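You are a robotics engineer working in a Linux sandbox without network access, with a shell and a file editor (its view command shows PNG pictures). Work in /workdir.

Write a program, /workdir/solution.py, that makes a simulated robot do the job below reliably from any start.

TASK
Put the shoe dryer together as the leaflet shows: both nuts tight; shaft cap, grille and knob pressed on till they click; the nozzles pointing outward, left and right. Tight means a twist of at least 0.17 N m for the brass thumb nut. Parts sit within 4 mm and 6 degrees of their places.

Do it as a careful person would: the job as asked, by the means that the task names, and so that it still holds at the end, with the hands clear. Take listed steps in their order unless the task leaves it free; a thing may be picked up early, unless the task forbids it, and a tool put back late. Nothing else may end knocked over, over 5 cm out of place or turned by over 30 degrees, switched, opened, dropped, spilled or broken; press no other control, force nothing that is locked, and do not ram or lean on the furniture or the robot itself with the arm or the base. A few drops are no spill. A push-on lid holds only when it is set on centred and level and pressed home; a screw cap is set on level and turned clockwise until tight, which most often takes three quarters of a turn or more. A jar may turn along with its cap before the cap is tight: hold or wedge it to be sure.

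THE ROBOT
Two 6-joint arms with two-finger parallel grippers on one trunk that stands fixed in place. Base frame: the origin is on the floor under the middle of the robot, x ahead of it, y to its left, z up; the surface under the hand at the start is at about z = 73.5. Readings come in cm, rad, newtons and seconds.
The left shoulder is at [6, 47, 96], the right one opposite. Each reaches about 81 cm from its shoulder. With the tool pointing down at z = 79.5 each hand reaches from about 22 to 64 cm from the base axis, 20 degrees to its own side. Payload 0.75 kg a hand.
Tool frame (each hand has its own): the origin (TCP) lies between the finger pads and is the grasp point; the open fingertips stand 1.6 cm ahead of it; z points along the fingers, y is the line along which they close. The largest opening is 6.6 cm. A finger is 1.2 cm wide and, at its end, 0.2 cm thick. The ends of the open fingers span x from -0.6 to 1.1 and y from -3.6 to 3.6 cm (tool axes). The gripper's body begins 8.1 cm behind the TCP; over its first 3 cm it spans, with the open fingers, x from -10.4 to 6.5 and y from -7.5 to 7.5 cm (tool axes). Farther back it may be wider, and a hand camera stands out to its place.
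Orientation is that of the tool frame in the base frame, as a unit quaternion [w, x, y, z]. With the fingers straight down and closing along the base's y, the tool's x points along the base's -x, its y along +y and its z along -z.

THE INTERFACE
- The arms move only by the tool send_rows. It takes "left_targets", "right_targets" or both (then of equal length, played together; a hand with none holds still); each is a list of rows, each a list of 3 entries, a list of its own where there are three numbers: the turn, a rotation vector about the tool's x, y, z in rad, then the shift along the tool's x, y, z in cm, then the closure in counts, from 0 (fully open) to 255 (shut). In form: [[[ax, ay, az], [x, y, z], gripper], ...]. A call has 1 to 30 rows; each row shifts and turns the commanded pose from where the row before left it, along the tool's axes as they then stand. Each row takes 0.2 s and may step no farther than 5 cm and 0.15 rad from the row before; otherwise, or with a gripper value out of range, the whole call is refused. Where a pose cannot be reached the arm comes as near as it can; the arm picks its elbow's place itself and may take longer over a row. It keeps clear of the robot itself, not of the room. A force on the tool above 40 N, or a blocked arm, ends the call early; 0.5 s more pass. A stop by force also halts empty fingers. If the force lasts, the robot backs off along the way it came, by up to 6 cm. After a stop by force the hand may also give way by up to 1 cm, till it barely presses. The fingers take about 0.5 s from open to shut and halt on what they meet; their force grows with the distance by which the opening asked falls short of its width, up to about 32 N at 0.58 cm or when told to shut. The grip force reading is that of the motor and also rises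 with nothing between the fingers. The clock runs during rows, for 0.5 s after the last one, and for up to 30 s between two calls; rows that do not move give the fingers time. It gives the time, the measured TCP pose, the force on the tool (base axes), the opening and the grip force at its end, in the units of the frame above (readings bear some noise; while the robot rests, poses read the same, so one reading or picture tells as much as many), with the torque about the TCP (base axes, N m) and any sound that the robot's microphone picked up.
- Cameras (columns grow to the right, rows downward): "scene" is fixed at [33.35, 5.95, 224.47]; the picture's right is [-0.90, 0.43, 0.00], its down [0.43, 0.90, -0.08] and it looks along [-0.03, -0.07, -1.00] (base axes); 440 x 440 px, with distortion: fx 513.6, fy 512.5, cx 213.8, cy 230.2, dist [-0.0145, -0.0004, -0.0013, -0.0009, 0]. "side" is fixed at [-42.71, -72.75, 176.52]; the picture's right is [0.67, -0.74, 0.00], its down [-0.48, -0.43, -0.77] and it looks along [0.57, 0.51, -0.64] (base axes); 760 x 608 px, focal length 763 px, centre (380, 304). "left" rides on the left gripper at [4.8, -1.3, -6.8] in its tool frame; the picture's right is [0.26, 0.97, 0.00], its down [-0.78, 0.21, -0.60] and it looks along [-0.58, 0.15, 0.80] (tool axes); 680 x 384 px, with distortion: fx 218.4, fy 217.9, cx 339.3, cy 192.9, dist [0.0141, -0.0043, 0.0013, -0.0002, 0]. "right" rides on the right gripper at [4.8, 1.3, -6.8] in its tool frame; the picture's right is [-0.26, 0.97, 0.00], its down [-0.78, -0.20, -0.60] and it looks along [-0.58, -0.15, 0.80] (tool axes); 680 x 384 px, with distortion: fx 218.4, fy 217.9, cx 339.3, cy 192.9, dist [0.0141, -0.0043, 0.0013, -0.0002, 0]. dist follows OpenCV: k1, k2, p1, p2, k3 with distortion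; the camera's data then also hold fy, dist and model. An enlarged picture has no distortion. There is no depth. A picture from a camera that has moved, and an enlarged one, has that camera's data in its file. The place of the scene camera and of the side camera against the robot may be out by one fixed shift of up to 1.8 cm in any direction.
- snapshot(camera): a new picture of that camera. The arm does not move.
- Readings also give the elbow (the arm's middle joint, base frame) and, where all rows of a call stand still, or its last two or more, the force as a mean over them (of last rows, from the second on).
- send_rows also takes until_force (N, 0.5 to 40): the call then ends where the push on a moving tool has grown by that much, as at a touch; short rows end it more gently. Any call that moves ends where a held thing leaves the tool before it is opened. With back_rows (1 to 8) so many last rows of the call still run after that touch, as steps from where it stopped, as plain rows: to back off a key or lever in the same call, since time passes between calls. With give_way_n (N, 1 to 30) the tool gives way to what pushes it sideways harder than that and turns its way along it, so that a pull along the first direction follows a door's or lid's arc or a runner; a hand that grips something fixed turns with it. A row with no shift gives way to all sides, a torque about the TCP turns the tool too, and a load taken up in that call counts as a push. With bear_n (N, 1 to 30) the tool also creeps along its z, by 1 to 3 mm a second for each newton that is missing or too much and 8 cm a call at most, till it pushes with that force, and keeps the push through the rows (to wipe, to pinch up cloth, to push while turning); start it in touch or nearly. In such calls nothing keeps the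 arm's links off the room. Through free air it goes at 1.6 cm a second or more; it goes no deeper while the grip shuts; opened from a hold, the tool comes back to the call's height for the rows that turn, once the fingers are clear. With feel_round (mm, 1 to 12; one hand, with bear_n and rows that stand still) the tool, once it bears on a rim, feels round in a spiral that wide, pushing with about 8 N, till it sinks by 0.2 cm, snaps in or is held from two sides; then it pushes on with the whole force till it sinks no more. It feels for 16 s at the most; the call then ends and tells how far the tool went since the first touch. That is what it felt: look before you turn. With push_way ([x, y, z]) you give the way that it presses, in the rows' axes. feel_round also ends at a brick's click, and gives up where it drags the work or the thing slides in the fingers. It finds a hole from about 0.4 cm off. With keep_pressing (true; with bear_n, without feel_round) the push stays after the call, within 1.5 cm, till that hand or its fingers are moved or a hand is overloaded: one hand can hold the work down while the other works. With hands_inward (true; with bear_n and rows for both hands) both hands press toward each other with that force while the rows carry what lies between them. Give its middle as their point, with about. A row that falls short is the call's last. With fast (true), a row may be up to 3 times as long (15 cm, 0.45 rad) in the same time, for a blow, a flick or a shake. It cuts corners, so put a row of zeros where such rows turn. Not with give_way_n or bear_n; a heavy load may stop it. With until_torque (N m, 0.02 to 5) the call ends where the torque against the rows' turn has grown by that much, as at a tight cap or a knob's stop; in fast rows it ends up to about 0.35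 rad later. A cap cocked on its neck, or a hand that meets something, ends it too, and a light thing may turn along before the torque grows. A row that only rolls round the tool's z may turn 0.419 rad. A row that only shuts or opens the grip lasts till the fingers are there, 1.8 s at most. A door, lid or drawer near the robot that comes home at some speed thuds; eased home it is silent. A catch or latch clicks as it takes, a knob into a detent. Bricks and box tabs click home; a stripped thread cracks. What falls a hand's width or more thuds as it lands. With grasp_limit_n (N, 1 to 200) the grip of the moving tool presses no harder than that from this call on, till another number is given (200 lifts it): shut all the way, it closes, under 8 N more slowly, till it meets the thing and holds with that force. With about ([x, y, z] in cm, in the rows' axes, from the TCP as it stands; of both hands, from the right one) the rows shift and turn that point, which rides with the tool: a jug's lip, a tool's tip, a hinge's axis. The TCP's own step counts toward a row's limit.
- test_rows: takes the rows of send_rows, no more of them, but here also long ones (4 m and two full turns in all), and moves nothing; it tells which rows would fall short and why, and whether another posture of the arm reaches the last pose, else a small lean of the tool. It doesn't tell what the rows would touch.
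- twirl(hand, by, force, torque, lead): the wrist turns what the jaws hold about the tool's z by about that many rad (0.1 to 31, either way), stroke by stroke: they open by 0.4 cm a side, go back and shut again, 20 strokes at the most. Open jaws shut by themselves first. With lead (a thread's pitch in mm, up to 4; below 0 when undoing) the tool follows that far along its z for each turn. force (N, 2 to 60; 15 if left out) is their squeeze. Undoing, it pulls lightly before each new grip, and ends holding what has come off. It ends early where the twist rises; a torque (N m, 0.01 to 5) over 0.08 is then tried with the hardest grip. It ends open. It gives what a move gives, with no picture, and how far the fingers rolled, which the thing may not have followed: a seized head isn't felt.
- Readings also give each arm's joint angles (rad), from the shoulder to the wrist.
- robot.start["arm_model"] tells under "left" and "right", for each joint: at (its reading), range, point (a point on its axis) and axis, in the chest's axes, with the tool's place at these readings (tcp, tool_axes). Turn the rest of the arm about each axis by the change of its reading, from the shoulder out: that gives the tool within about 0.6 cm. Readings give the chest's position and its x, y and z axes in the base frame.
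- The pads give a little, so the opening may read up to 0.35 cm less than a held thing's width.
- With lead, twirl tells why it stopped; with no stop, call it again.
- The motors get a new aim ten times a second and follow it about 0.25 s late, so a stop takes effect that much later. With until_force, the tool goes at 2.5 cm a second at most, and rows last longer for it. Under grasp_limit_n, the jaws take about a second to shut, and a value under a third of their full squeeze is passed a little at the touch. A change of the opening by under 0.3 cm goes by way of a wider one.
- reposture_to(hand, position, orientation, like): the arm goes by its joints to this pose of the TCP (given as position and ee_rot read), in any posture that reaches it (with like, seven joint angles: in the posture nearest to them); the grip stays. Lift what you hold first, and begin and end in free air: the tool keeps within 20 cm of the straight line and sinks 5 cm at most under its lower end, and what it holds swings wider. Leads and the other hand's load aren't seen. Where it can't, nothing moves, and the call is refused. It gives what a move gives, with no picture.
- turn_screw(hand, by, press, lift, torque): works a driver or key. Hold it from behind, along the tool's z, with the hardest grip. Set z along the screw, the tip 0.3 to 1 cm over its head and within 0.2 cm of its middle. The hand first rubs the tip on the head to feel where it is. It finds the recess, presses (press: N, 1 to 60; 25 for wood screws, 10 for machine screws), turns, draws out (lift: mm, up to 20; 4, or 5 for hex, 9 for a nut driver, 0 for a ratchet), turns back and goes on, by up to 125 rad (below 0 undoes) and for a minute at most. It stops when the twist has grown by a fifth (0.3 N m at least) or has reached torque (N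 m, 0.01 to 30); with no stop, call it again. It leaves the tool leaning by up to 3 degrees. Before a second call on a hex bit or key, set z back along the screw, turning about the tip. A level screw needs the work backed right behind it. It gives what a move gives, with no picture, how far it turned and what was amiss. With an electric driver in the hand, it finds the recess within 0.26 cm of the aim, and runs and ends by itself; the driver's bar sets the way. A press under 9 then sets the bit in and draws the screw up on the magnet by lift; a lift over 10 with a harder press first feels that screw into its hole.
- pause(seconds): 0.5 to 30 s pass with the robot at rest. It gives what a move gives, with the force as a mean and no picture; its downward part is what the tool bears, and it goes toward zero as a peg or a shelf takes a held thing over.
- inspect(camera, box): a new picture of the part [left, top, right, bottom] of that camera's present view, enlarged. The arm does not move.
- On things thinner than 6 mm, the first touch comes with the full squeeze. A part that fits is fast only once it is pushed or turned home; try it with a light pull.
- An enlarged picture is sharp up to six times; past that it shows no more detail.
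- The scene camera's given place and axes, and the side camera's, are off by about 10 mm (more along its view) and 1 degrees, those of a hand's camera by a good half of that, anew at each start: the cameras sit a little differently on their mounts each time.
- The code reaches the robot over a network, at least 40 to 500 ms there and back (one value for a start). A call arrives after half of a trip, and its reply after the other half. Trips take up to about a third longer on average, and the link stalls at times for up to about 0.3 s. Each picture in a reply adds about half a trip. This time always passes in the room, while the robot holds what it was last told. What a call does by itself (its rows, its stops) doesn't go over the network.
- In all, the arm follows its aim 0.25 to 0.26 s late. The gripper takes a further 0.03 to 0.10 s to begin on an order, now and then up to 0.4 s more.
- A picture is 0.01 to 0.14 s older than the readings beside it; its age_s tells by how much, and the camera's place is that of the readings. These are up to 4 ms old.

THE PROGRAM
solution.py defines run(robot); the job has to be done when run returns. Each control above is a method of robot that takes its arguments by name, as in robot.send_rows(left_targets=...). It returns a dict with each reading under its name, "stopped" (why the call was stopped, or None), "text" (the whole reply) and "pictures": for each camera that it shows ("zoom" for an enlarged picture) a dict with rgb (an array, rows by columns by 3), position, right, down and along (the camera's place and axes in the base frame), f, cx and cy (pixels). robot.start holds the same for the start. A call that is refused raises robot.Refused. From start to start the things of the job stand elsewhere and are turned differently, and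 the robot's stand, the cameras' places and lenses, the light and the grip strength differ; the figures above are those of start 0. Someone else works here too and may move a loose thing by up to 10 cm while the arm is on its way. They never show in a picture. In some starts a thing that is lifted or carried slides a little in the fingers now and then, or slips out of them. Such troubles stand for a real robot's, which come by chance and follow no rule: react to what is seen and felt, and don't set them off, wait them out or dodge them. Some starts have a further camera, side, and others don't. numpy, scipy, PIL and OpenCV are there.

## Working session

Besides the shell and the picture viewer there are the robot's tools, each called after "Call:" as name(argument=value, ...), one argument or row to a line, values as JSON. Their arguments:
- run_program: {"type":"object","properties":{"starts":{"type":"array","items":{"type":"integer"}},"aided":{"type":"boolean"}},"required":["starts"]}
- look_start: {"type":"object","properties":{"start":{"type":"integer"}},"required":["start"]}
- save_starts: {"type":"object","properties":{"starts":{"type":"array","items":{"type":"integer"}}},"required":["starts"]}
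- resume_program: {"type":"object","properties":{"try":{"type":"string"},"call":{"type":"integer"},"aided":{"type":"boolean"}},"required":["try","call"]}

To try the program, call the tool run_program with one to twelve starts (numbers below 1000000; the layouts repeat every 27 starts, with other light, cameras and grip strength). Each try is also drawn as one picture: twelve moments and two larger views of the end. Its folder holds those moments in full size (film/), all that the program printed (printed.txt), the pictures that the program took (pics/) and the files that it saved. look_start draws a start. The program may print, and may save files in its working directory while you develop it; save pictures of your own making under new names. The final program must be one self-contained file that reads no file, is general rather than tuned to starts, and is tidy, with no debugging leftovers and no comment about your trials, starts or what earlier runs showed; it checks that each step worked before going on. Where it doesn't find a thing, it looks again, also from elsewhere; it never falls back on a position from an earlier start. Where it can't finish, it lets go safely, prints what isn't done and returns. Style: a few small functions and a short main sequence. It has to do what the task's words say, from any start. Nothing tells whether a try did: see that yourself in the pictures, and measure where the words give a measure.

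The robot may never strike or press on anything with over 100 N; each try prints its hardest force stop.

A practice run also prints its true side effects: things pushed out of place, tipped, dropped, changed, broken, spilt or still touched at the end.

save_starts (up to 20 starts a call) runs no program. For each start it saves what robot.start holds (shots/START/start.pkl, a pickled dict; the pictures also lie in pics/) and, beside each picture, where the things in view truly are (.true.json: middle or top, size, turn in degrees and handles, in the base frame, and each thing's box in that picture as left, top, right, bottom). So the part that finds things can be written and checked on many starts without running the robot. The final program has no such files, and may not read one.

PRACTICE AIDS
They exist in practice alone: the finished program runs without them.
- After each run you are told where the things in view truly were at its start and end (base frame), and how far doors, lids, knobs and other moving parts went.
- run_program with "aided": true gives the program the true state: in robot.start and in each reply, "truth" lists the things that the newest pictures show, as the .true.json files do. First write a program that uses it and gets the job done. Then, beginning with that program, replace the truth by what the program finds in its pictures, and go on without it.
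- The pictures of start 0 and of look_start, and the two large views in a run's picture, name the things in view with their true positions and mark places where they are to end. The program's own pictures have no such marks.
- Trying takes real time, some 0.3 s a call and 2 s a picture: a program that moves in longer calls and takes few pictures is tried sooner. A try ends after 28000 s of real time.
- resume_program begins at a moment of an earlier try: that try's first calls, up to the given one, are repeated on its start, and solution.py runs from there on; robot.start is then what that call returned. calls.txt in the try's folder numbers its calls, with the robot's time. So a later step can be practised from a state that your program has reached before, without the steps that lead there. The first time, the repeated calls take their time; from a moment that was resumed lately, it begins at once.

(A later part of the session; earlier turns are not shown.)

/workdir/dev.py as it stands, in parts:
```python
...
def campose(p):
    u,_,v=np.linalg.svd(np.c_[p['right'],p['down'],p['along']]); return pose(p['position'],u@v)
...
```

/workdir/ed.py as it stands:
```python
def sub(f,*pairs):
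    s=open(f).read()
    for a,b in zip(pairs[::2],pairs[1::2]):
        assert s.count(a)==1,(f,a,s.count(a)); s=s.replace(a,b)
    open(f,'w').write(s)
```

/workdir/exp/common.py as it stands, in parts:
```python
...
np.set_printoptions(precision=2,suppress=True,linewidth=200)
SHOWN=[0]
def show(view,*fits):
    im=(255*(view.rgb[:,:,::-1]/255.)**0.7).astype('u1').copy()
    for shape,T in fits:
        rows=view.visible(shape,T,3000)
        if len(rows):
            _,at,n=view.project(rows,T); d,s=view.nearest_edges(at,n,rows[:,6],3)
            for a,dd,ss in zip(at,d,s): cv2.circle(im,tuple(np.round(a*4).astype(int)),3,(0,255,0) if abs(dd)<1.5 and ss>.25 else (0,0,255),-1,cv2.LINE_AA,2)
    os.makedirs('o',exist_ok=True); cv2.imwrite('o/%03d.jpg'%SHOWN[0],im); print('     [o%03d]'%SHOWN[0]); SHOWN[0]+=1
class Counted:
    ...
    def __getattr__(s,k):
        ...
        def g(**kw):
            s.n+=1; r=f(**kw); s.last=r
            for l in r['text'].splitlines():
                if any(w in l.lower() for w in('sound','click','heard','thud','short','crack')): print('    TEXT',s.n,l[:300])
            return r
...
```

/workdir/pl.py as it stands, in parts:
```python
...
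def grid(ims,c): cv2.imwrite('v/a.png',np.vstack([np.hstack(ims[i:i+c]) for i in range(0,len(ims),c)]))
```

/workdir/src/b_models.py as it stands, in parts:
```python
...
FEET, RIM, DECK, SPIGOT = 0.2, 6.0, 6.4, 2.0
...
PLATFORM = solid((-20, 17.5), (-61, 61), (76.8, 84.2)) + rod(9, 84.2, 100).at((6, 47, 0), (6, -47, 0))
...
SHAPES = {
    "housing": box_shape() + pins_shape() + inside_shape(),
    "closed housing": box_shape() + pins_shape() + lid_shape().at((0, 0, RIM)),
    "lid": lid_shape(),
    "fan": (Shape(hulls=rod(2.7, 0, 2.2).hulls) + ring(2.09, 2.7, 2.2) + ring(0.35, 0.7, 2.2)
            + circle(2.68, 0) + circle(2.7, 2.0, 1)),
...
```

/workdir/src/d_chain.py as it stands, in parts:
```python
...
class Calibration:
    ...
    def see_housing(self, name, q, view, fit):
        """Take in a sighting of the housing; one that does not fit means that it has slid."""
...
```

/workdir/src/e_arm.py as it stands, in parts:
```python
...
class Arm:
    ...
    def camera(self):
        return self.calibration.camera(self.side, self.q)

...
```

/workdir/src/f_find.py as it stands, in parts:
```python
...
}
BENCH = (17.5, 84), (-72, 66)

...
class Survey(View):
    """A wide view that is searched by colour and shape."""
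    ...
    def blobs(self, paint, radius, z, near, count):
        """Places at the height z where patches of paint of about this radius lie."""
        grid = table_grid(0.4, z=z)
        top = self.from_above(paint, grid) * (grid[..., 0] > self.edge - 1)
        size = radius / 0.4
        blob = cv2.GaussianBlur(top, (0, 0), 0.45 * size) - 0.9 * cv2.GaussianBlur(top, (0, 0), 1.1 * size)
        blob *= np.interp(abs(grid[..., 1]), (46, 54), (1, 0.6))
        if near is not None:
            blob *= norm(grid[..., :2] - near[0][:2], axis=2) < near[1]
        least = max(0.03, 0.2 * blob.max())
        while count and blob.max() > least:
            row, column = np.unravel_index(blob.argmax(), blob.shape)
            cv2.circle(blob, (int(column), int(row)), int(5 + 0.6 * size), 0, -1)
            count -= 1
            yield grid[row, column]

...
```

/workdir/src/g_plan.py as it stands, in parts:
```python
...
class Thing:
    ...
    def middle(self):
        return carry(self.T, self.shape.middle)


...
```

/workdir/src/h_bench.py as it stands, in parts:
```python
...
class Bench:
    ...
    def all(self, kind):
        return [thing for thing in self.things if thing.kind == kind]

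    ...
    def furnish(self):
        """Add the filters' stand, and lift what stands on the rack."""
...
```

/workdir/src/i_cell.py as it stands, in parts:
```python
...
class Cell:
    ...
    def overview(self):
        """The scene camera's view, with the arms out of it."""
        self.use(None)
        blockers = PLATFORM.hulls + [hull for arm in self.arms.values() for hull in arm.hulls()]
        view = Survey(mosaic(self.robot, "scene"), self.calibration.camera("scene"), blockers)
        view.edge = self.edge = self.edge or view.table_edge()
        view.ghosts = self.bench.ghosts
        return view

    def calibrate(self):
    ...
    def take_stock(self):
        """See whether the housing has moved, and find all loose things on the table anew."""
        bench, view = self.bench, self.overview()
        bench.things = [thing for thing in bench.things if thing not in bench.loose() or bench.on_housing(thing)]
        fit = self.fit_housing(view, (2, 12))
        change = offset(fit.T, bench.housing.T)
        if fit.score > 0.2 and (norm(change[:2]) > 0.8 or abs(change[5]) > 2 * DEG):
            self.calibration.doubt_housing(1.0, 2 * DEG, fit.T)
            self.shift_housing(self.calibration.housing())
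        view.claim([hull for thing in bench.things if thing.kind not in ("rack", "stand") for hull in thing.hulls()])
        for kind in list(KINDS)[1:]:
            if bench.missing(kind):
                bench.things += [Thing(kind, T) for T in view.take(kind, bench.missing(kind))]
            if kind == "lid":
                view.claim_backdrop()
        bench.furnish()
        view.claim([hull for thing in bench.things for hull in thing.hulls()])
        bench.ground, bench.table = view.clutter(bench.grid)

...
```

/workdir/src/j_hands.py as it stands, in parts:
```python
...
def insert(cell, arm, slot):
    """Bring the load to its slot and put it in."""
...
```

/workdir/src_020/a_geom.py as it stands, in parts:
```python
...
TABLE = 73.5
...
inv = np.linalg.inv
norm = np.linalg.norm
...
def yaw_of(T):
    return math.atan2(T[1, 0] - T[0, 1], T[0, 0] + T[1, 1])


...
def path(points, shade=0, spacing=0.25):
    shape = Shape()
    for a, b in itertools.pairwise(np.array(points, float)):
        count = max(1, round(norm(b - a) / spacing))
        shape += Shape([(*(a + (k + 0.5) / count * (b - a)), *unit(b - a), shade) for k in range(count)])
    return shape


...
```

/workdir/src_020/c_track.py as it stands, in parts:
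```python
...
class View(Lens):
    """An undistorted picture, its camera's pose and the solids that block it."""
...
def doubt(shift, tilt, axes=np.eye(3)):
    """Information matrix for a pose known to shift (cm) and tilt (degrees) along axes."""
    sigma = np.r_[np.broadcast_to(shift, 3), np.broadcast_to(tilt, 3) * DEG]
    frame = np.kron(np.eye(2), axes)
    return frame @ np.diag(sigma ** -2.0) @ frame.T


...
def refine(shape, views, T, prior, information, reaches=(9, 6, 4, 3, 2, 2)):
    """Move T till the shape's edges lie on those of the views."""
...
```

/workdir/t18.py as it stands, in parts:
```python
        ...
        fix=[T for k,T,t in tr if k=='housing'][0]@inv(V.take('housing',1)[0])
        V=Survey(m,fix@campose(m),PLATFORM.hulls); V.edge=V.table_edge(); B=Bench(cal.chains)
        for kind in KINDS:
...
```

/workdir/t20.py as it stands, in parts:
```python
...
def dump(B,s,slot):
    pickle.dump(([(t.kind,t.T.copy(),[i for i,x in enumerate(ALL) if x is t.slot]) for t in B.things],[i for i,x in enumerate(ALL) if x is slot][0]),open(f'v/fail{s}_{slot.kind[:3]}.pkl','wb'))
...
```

View /workdir/v/a.png

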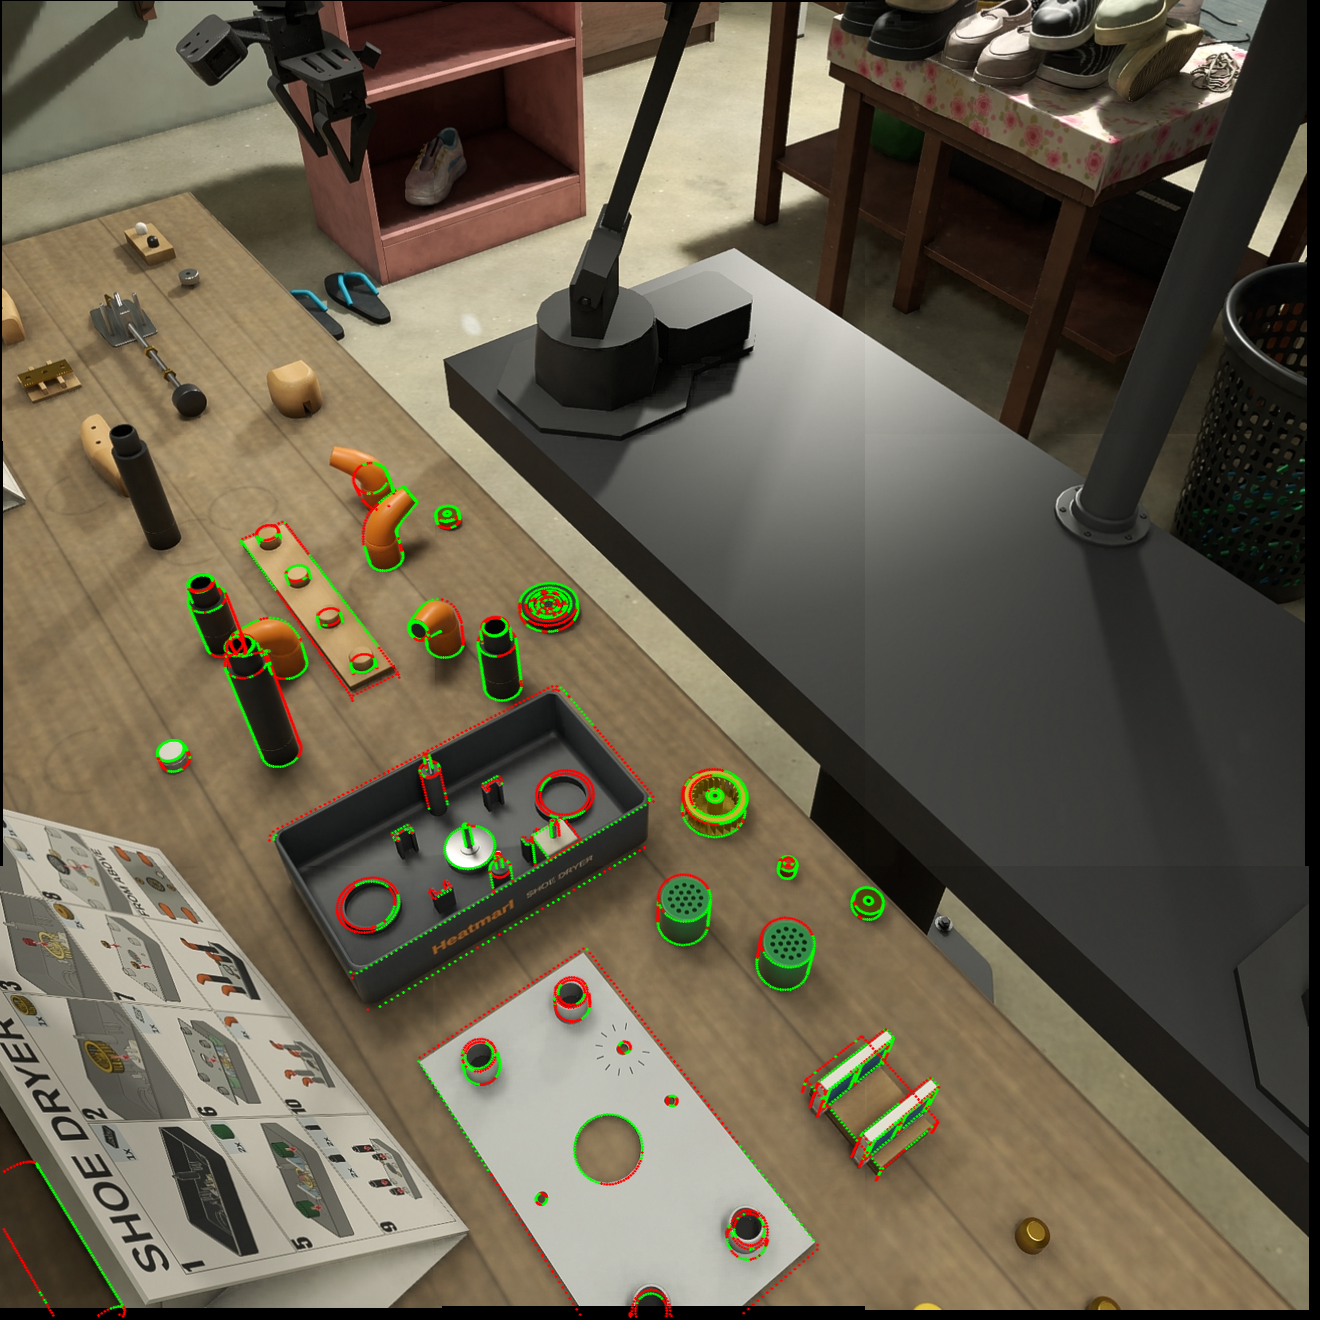

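```bash
cd /workdir; cat > /tmp/e1.py <<'E'
import sys; sys.path.insert(0,'/workdir')
from ed import sub
sub('src/f_find.py','''        blob *= np.interp(abs(grid[..., 1]), (46, 54), (1, 0.6))
''','''        blob *= np.interp(abs(grid[..., 1]), (46, 54), (1, 0.6 if radius < 1.3 else 0.9))
''','BENCH = (17.5, 84), (-72, 66)','BENCH = (17.5, 81), (-72, 66)')
sub('src/i_cell.py','''        bench.furnish()
''','''        bench.furnish()
        audit(self, view)  #dbg
''','''        view.ghosts = self.bench.ghosts
        return view''','''        view.ghosts = self.bench.ghosts
        view.dump = dict(rgb=view.rgb, f=view.f, cx=view.centre[0], cy=view.centre[1])  #dbg
        return view''')
sub('exp/common.py',"""s.n+=1; r=f(**kw); s.last=r
""","""s.n+=1; r=f(**kw); s.last=r
            for t in r.get('truth',[]): TRUTH.setdefault(s.n,[]).append(t)
""","SHOWN=[0]\n","""SHOWN=[0]; TRUTH={}; AUDITS=[0]
NAMES={'dryer housing':'housing','dryer lid':'lid','yellow fan wheel':'fan','red shaft cap':'cap','blue filter':'filter','green charcoal pot':'pot','long air tube':'long tube','short air tube':'short tube','orange nozzle':'nozzle'}
def audit(cell,view):
    n=cell.robot.n; tr={(t['name'],)+tuple(np.round(t['centre'])):t for k in range(n-9,n+1) for t in TRUTH.get(k,[])}
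    for t in tr.values():
        k=NAMES.get(t['name']); c=np.array(t['centre'])
        if k:
            d=min([norm((x.middle()-c)[:2]) for x in cell.bench.all(k)],default=99)
            if d>(1.2 if k!='nozzle' else 1.8 if t.get('tilt',0)<5 else 3.5): print('  AUDIT',k,c,t.get('tilt',0),round(d,1))
    if AUDITS[0]<3: pickle.dump(dict(pic=view.dump,camera=view.camera,truth=list(tr.values()),start={k:v for k,v in cell.robot.start.items() if k!='pictures'}),open('over%d.pkl'%AUDITS[0],'wb'))
    AUDITS[0]+=1; show(view,*[(t.shape,t.T) for t in cell.bench.things])
""")
sub('t18.py',"""V=Survey(m,fix@campose(m),PLATFORM.hulls); V.edge""","""V=Survey(m,fix@campose(m),PLATFORM.hulls); H=[T for k,T,t in tr if k=='housing'][0]; H[2,3]=TABLE+FEET
        cal.mounts['scene']=campose(m); cal.state[-3:]=*H[:2,3],yaw_of(H); cal.cover[-3:,-3:]=np.diag([.01,.01,1e-5])
        V=View(m,campose(m)); T=inv(fix)@H; cal.see_housing('scene',None,V,refine(SHAPES['housing'],[V],T,T,doubt(1,1)))
        V=Survey(m,cal.camera('scene'),PLATFORM.hulls); V.edge""")
E
python /tmp/e1.py; python t18.py 22 & python t20.py 2 ; wait; python build.py exp/common.py exp/full.py
```

```text
BAD [('filter', [34.1, 29.5], np.float64(4.3)), ('long tube', [52.2, -62.0], np.float64(5.0))] 
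   found housing 0.33 [49.12 -5.26 73.7 ] 1.0
  found housing 0.53 [46.2 -8.3 73.7] 1.0
  found lid 0.62 [51.   18.28 73.5 ] 1.0
  found long tube 0.56 [ 54.41 -28.42  73.5 ] 1.0
  found long tube 0.45 [ 52.31 -60.07  75.2 ] 0.0
  found nozzle 0.59 [ 34.22 -45.74  73.38] 1.0
  found nozzle 0.59 [ 35.48 -31.28  73.46] 1.0
  found nozzle 0.53 [ 49.11 -37.8   73.48] 1.0
  found nozzle 0.47 [ 30.45 -53.56  73.51] 1.0
  found short tube 0.63 [ 33.82 -23.12  73.5 ] 1.0
  found short tube 0.58 [ 52.98 -44.53  73.5 ] 1.0
  found filter 0.6 [34.29 25.19 74.1 ] 1.0
  found pot 0.57 [35.52  7.23 73.5 ] 1.0
  found pot 0.57 [31.56 14.99 73.5 ] 1.0
  found fan 0.82 [26.52  0.04 73.5 ] 1.0
  found grille 0.59 [ 24.61 -28.91  73.5 ] 1.0
  found nut 0.68 [22.66 15.11 73.5 ] 1.0
  found nut 0.63 [ 26.08 -46.45  73.5 ] 1.0
  found knob 0.46 [ 62.42 -33.12  73.5 ] 1.0
  found cap 0.64 [25.45  8.5  73.5 ] 1.0
  found rack 0.51 [ 43.35 -43.55  73.5 ] 1.0

22 20 ['nut 0.68', 'nut 0.63', 'knob 0.46', 'rack 0.51'] ['filter']
2: H(44,6)->(36,4) h=0 [22s] ~pot ~grille tug l6 | l30(c15) l0 l0 l0 l15 l0 l0 l0[2,5.4] l0[2,5.4] r15 l0 r44 r37 r44 r15 r37 ^nozzle l15 r16 r6 extra=3 35s
2258 lines
```

```bash
cd /workdir; ls; wc -l src/*.py solution.py
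```

```text
build.py
cal_models.py
calib.py
dev.py
ed.py
ex.py
exp
grid.py
hfits.pkl
kcal.pkl
kin.py
lg
mo.py
mont.py
mounts.pkl
par_h.pkl
par_p.pkl
pics
pl.py
rect.py
runs
shots
solution.py
src
src_020
start0
t1.py
t10.py
t11.py
t12.py
t13.py
t14.py
t15.py
t16.py
t16a.log
t16b.log
t17.py
t18.py
t18a.log
t18b.log
t19.py
t2.log
t2.py
t20.py
t21.py
t22.py
t23.py
t24.py
t3.py
t4.py
t5.py
t6.py
t7.py
t8.py
t9.py
truth.py
v
   242 src/a_geom.py
   136 src/b_models.py
   187 src/c_track.py
   155 src/d_chain.py
   186 src/e_arm.py
   203 src/f_find.py
   149 src/g_plan.py
   277 src/h_bench.py
   221 src/i_cell.py
   287 src/j_hands.py
   153 src/k_job.py
  2258 solution.py
  4454 total
```

```bash
cd /workdir; cat src/j_hands.py
```

```text
# ---------------------------------------------------------------- picking up and putting on

def unspun(kind, T, like):
    """A round thing's pose T, turned about its axis to be nearest to another."""
    return pose(T[:3, 3], between(like[:3, 2], T[:3, 2]) @ like[:3, :3]) if kind in ROUND else T


def hover_over(thing, tool):
    """The tool drawn back till its fingertips are clear of the thing."""
    return backed(tool, 3.6 - carry(inv(tool) @ thing.T, thing.shape.corners)[:, 2].min())


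def track(cell, arm, thing, reach, tilt=0.7, guesses=()):
    """Measure a resting thing's pose from close by; tell whether it was seen."""
    view = cell.screened(arm.look(thing.middle(), thing.shape.radius + reach), thing)
    tilt, fits = 8 if thing.kind == "nozzle" else tilt, []
    nearer = unit(view.eye - thing.middle())
    for T in [*guesses, thing.T, shifted(thing.T, 0.7 * nearer), shifted(thing.T, -0.7 * nearer)]:
        fits.append(locate(thing.shape, [view], T, doubt((2, 2, 0.3), (tilt, tilt, 15)), reach))
        if fits[-1].score > 0.55 and len(fits) > len(guesses):
            break
    fit = max(fits, key=lambda fit: fit.score * (fit.count >= 40))
    print("  track", thing.kind, round(fit.score, 2), fit.count, offset(fit.T, thing.T)[:3], offset(fit.T, thing.T)[3:] / DEG)  #dbg
    show(view, (thing.shape, fit.T))  #dbg
    if fit.score < 0.37 or fit.count < 40:
        return False
    thing.T = unspun(thing.kind, fit.T, thing.T)
    return True


def check_hold(arm, view=None, reach=0.6):
    """Measure how the load sits in the fingers."""
    thing, axes = arm.load, arm.tool()[:3, :3]
    view = view or arm.look(thing.middle(), thing.shape.radius + 0.6)
    fit = locate(thing.shape, [view], thing.T, doubt((0.4, 0.15, 0.3), (2, 5, 3), axes), reach)
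    if fit.score < 0.45:
        slid = [locate(thing.shape, [view], T, doubt((1, 0.15, 1), (2, 15, 5), axes), 1.5)
                for a in (0, -15, 15) for T in [nudged(thing.T, np.r_[0, 0, 0, a * DEG * axes[:, 1]], carry(arm.tool(), UP))]]
        fit = max([fit] + slid, key=lambda f: f.score * min(1, f.count / (fit.count + 1)) + 0.08 * (f is fit))
    print("  hold", round(fit.score, 2), fit.count, arm.width, offset(inv(arm.tool()) @ fit.T, arm.held) * np.r_[1, 1, 1, [1 / DEG] * 3])  #dbg
    show(view, (thing.shape, fit.T))  #dbg
    if fit.score > 0.3:
        thing.T = unspun(thing.kind, fit.T, thing.T)
        arm.held = inv(arm.tool()) @ thing.T


def roomy_opening(cell, thing, tool, slacks):
    """The widest of these openings for which there is room round a thing."""
    terrain, tool = cell.bench.terrain(thing), shifted(tool, 0.4 * UP)
    widths = [opening(thing.kind, slack) for slack in slacks]
    return max((w for w in widths if terrain.clearance(carry(tool, hand_points(w))) >= 0.4), default=opening(thing.kind))


def reach_for(cell, arm, thing, tool):
    """Bring the open fingers round a thing, watching it on the way."""
    grip, tilt = inv(thing.T) @ tool, 5 if cell.bench.on_housing(thing) else 0.7
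    arm.closure = closure_for(roomy_opening(cell, thing, tool, (1.1, 1.45, 1.8)))
    cell.travel(arm, shifted(hover_over(thing, tool), UP))
    for look, reach in enumerate((2.0, 1.0, 0.6, 0.6)):
        before = thing.middle()
        if not track(cell, arm, thing, reach, tilt):
            cell.bench.ghosts.append(thing)
            raise Trouble(f"the {thing.kind} is not where it was", thing)
        arm.glide(hover_over(thing, thing.T @ grip))
        if look and norm(thing.middle() - before) < 0.3:
            break
    arm.glide(backed(thing.T @ grip, 1.4), 1.0, until_force=12)
    if arm.ease(thing.T @ grip, 8) > 0.6:
        arm.glide(hover_over(thing, arm.tool()), 1.0)
        raise Trouble(f"the fingers do not get round the {thing.kind}")
    print("  at pick", offset(arm.tool(), thing.T @ grip)[:3])  #dbg


def pick(cell, move):
    arm, thing = cell.use(move.side), move.thing
    reach_for(cell, arm, thing, move.pick)
    arm.load, arm.held = thing, inv(arm.tool()) @ thing.T
    arm.grip(0)
    arm.follow(cell.rising(arm, arm.tool(), 4))
    check_hold(arm)
    return arm


def tool_for(cell, arm, goal):
    """The tool's pose that brings the load to the goal, in the handiest of its like turns."""
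    kind = arm.load.kind
    turns = range(0, 360, 6) if kind in ROUND else [0, 180] if kind == "filter" else [0]
    tools = np.array([goal @ flat(0, 0, 0, a * DEG) @ inv(arm.held) for a in turns])
    for terrain, lift in ((cell.bench.terrain(arm.load), 0), (cell.bench.terrain(arm.load), 0.8), (None, 0.8)):
        cost = efforts(arm.chain, tools + pose(lift * UP) - np.eye(4), terrain, opening(kind))
        if cost.min() < np.inf:
            return tools[cost.argmin()]
    return tools[norm(arm.chain.wrist(tools), axis=1).argmin()]


def goal_for(cell, slot, like):
    """The slot's pose, in the one of its equal turns that is nearest to another pose."""
    goals = [cell.bench.housing.T @ slot.place @ flat(0, 0, 0, a) for a in (0, math.pi * (slot.kind == "filter"))]
    return unspun(slot.kind, min(goals, key=lambda T: norm(T - like)), like)


def sight_seat(cell, arm, slot):
    """The slot's pose and the load's, measured in one enlarged view."""
    goal = goal_for(cell, slot, arm.load.T)
    rim = shifted(goal, UP * (slot.rim - slot.place[2, 3]))[:3, 3]
    view = arm.look((rim + arm.load.middle()) / 2, arm.load.shape.radius + 1.5 + norm(rim - arm.load.middle()) / 2)
    check_hold(arm, view, 0.3)
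    if slot.kind == "nozzle":
        base = min((t for t in cell.bench.things if t.slot and "tube" in t.kind), key=lambda t: norm(t.T[:2, 3] - goal[:2, 3]))
        shape, view, unsure, reach = base.shape, cell.screened(view, base), doubt((0.4, 0.4, 0.15), 0.7), 0.8
    else:
        base, (shape, view), unsure, reach = cell.bench.housing, cell.landmark(view), doubt((0.15, 0.15, 0.05), 0.2), 0.3
    fit = locate(shape, [view], base.T, unsure, reach)
    seen = unspun(base.kind, fit.T, base.T) @ inv(base.T) @ goal if fit.score > 0.3 else goal
    print("  seat", round(fit.score, 2), fit.count, offset(seen, goal)[:3], "load off", offset(arm.load.T, seen) * np.r_[1, 1, 1, [1 / DEG] * 3])  #dbg
    show(view, (shape, fit.T))  #dbg
    return seen


def creep(arm, goal, lift):
    """Lower the load in small steps, steering it over its seat and feeling round; tell whether it went in."""
    calm, touches, arm.snapped = arm.force[2], 0, False
    for k in range(45):
        miss, push = offset(goal, arm.load.T), arm.force[2] - calm
        height = -miss[2] - lift
        print("     ", k, -miss[:2], round(height, 2), arm.force, miss[3:] / DEG)  #dbg
        if arm.snapped or height < -0.35 or touches > (16 if lift > 0.5 else 5):
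            break
        touches += touches > 0 or push > 3 and height < 0.4
        aside = min(0.06 + 0.01 * touches, 0.2) * (touches > 2) * np.array([math.cos(0.7 * touches), math.sin(0.7 * touches)])
        sink = -max(0.14, 0.3 * height) if push < 3.5 else 0.05 * (push > 8)
        arm.nudge(np.r_[0.7 * (miss[:2] + aside), sink, 0.3 * miss[3:]], arm.load.T[:3, 3])
    return arm.snapped or height < (-0.2 if lift > 0.5 else 0.2)


def press(arm, goal, lift):
    """Push the load down till it clicks or sits; tell whether it is in."""
    thing = arm.load
    if not arm.snapped and lift > 0.5:
        arm.ease(shifted(goal, -0.3 * UP) @ inv(arm.held), 6)
    for force in range(6, 36 if thing.kind in SNAPPING else 12, 2):
        if arm.snapped or thing.kind not in SNAPPING and thing.T[2, 3] < goal[2, 3] + 0.25 + 0.6 * (thing.kind == "nut"):
            break
        arm.bear(force * UP, arm.held[:3, 3])
        print("   press", force, offset(arm.load.T, goal)[:3], arm.force, arm.lag / DEG)  #dbg
    if thing.kind in SNAPPING:
        thing.fast = arm.snapped
        return thing.fast
    check_hold(arm)
    print("   in", offset(arm.load.T, goal)[:3])  #dbg
    return thing.T[2, 3] < goal[2, 3] + lift - 0.45


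def let_go(cell, arm):
    """Open as wide as there is room, and draw back."""
    thing, arm.load = arm.load, None
    arm.relax()
    arm.grip(roomy_opening(cell, thing, arm.tool(), (1.1, 1.5, 2.0, 2.6)))
    arm.glide(hover_over(thing, arm.tool()), 1.0)


def put_down(cell, arm, goal):
    thing, tool = arm.load, tool_for(cell, arm, goal)
    goal = tool @ arm.held
    cell.travel(arm, shifted(tool, 3 * UP))
    check_hold(arm)
    arm.glide(shifted(goal, UP) @ inv(arm.held), 1.0, until_force=10)
    if arm.ease(shifted(goal, -0.8 * UP) @ inv(arm.held), 4) > 1.8:
        raise Trouble(f"something keeps the {thing.kind} off the table")
    let_go(cell, arm)
    if not track(cell, arm, thing, 1.5):
        raise Trouble(f"the {thing.kind} did not stay where it was put", thing)


def insert(cell, arm, slot):
    """Bring the load to its slot and put it in."""
    lift = slot.rim - slot.place[2, 3]
    cell.travel(arm, shifted(tool_for(cell, arm, cell.bench.housing.T @ slot.place), UP * (lift + 3)))
    for _ in range(3):
        cell.sight_housing(arm)
        arm.glide(shifted(sight_seat(cell, arm, slot), UP * (lift + 0.8)) @ inv(arm.held), 0.7)
        goal = sight_seat(cell, arm, slot)
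        cell.calibration.doubt_housing(0.1, 0.2 * DEG)
        if creep(arm, goal, lift) and press(arm, goal, lift):
            return
        arm.glide(shifted(arm.tool(), UP * (goal[2, 3] + lift + 3 - arm.load.T[2, 3])), 0.7)
    raise Trouble(f"the {slot.kind} does not go in")


def confirm(cell, arm, thing, slot):
    """Look at a thing that should be in its slot, and note it as fitted if it is; tell whether it was seen."""
    before = thing.T
    cell.sight_housing(arm)
    goal = goal_for(cell, slot, before)
    if not thing.fast and not track(cell, arm, thing, 1.0, 4, [goal]):
        return False
    miss = offset(thing.T, goal_for(cell, slot, thing.T), thing.shape.middle)
    print("  FINAL", thing.kind, thing.fast, miss * np.r_[1, 1, 1, [1 / DEG] * 3])  #dbg
    sits = norm(miss[:2]) < 0.8 and miss[2] < (1.05 if slot.kind == "nut" else 0.5) and abs(miss[3:]).max() < 4.5 * DEG
    if thing.fast or sits and slot.kind not in SNAPPING:
        thing.slot, thing.T = slot, goal_for(cell, slot, thing.T)
    return True


def mount(cell, arm, slot):
    """Fit the load into its slot, let go and see that it sits."""
    thing = arm.load
    insert(cell, arm, slot)
    let_go(cell, arm)
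    if not confirm(cell, arm, thing, slot):
        raise Trouble(f"the {thing.kind} is not to be seen in its place", thing)
    if not thing.slot:
        raise Trouble(f"the {thing.kind} does not sit right")


def run_down(cell, arm, nut, grip, angle):
    """Spin a nut down its stud in long strokes with a light grip, till it resists."""
    first = arm.q[5]
    for _ in range(math.ceil(44 / angle)):
        arm.grip(2.1)
        arm.nudge(np.array([0, 0, -0.1, 0, 0, 0]), nut.middle())
        stopped = arm.spin(angle, until_torque=0.1)
        print("   stroke", arm.q[5], arm.force, arm.reply[arm.side + "_moment"], arm.width, str(stopped)[:60])  #dbg
        arm.grip(3.8)
        arm.spin(first - arm.q[5])
        if not track(cell, arm, nut, 0.5):
            raise Trouble("the nut is not on its stud", nut)
        print("   nut", offset(nut.T, goal_for(cell, nut.slot, nut.T))[:3], "tool", offset(arm.tool(), shifted(grip, nut.T[:3, 3]))[:3])  #dbg
        if norm((arm.tool() - grip)[:3, 3] - nut.T[:3, 3]) > 0.2:
            arm.ease(shifted(grip, nut.T[:3, 3]), 8)
        if stopped:
            return


def tighten(cell, nut):
    """Run a nut down and twist it tight."""
    nut.T = shifted(goal_for(cell, nut.slot, nut.T), 0.5 * UP)
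    cost, side, tool, angle = cell.bench.strokes(nut.T, cell.bench.terrain(nut))
    if cost == np.inf:
        raise Trouble("no hand gets over the nut")
    arm, grip = cell.use(side), shifted(tool, -nut.T[:3, 3])
    print("TIGHTEN", side, round(cost, 1), angle, tool[:3, 2])  #dbg
    reach_for(cell, arm, nut, tool)
    run_down(cell, arm, nut, grip, angle)
    arm.spin(angle / 3)
    for _ in range(6):
        arm.note(cell.robot.twirl(hand=side, by=3, lead=1.0, torque=0.25))
        print("   twirl", arm.reply["stopped"], arm.reply.get("fingers rolled"), arm.q[5], arm.width, (arm.tool()[:3, 3] - nut.T[:3, 3]))  #dbg
        if arm.reply["stopped"]:
            break
    tight, arm.lag = "twist" in (arm.reply["stopped"] or ""), np.zeros(6)
    arm.grip(4.4)
    arm.glide(hover_over(nut, arm.tool()), 1.0)
    cell.calibration.doubt_housing(0.3, 1 * DEG)
    cell.sight_housing(arm)
    seat = goal_for(cell, nut.slot, nut.T)
    if not track(cell, arm, nut, 1.0, 0.7, [seat]):
        raise Trouble("the nut is not on its stud", nut)
    print("  TIGHT", tight, offset(nut.T, seat)[:3])  #dbg
    nut.fast, nut.T = tight and nut.T[2, 3] < seat[2, 3] + 0.35, seat
    if not nut.fast:
        raise Trouble("the nut is not tight yet")


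def tug(cell, site):
    """Slide the housing to the site by one of its walls."""
    housing, move = cell.bench.housing, cell.bench.tugs(site, cell.bench.terrain())
    if move.cost == np.inf:
        raise Trouble("no hand gets at the housing's wall")
    arm, grip = cell.use(move.side), inv(housing.T) @ move.pick
    arm.closure = closure_for(2.2)
    cell.travel(arm, backed(move.pick, 5))
    cell.sight_housing(arm)
    arm.glide(backed(housing.T @ grip, 3))
    if arm.ease(housing.T @ grip, 8) < 0.7:
        arm.grip(0)
        grip = inv(housing.T) @ arm.tool()
        arm.glide(site @ grip, 1.0)
        print("  tugged", offset(arm.tool(), site @ grip) * np.r_[1, 1, 1, [1 / DEG] * 3], arm.force, arm.reply["stopped"])  #dbg
        arm.relax()
        cell.calibration.doubt_housing(1.5, 6 * DEG, arm.tool() @ inv(grip))
        cell.shift_housing(cell.calibration.housing())
        arm.grip(2.2)
    arm.glide(backed(arm.tool(), 5))
    cell.study_housing(move.side, 1, 5)
```

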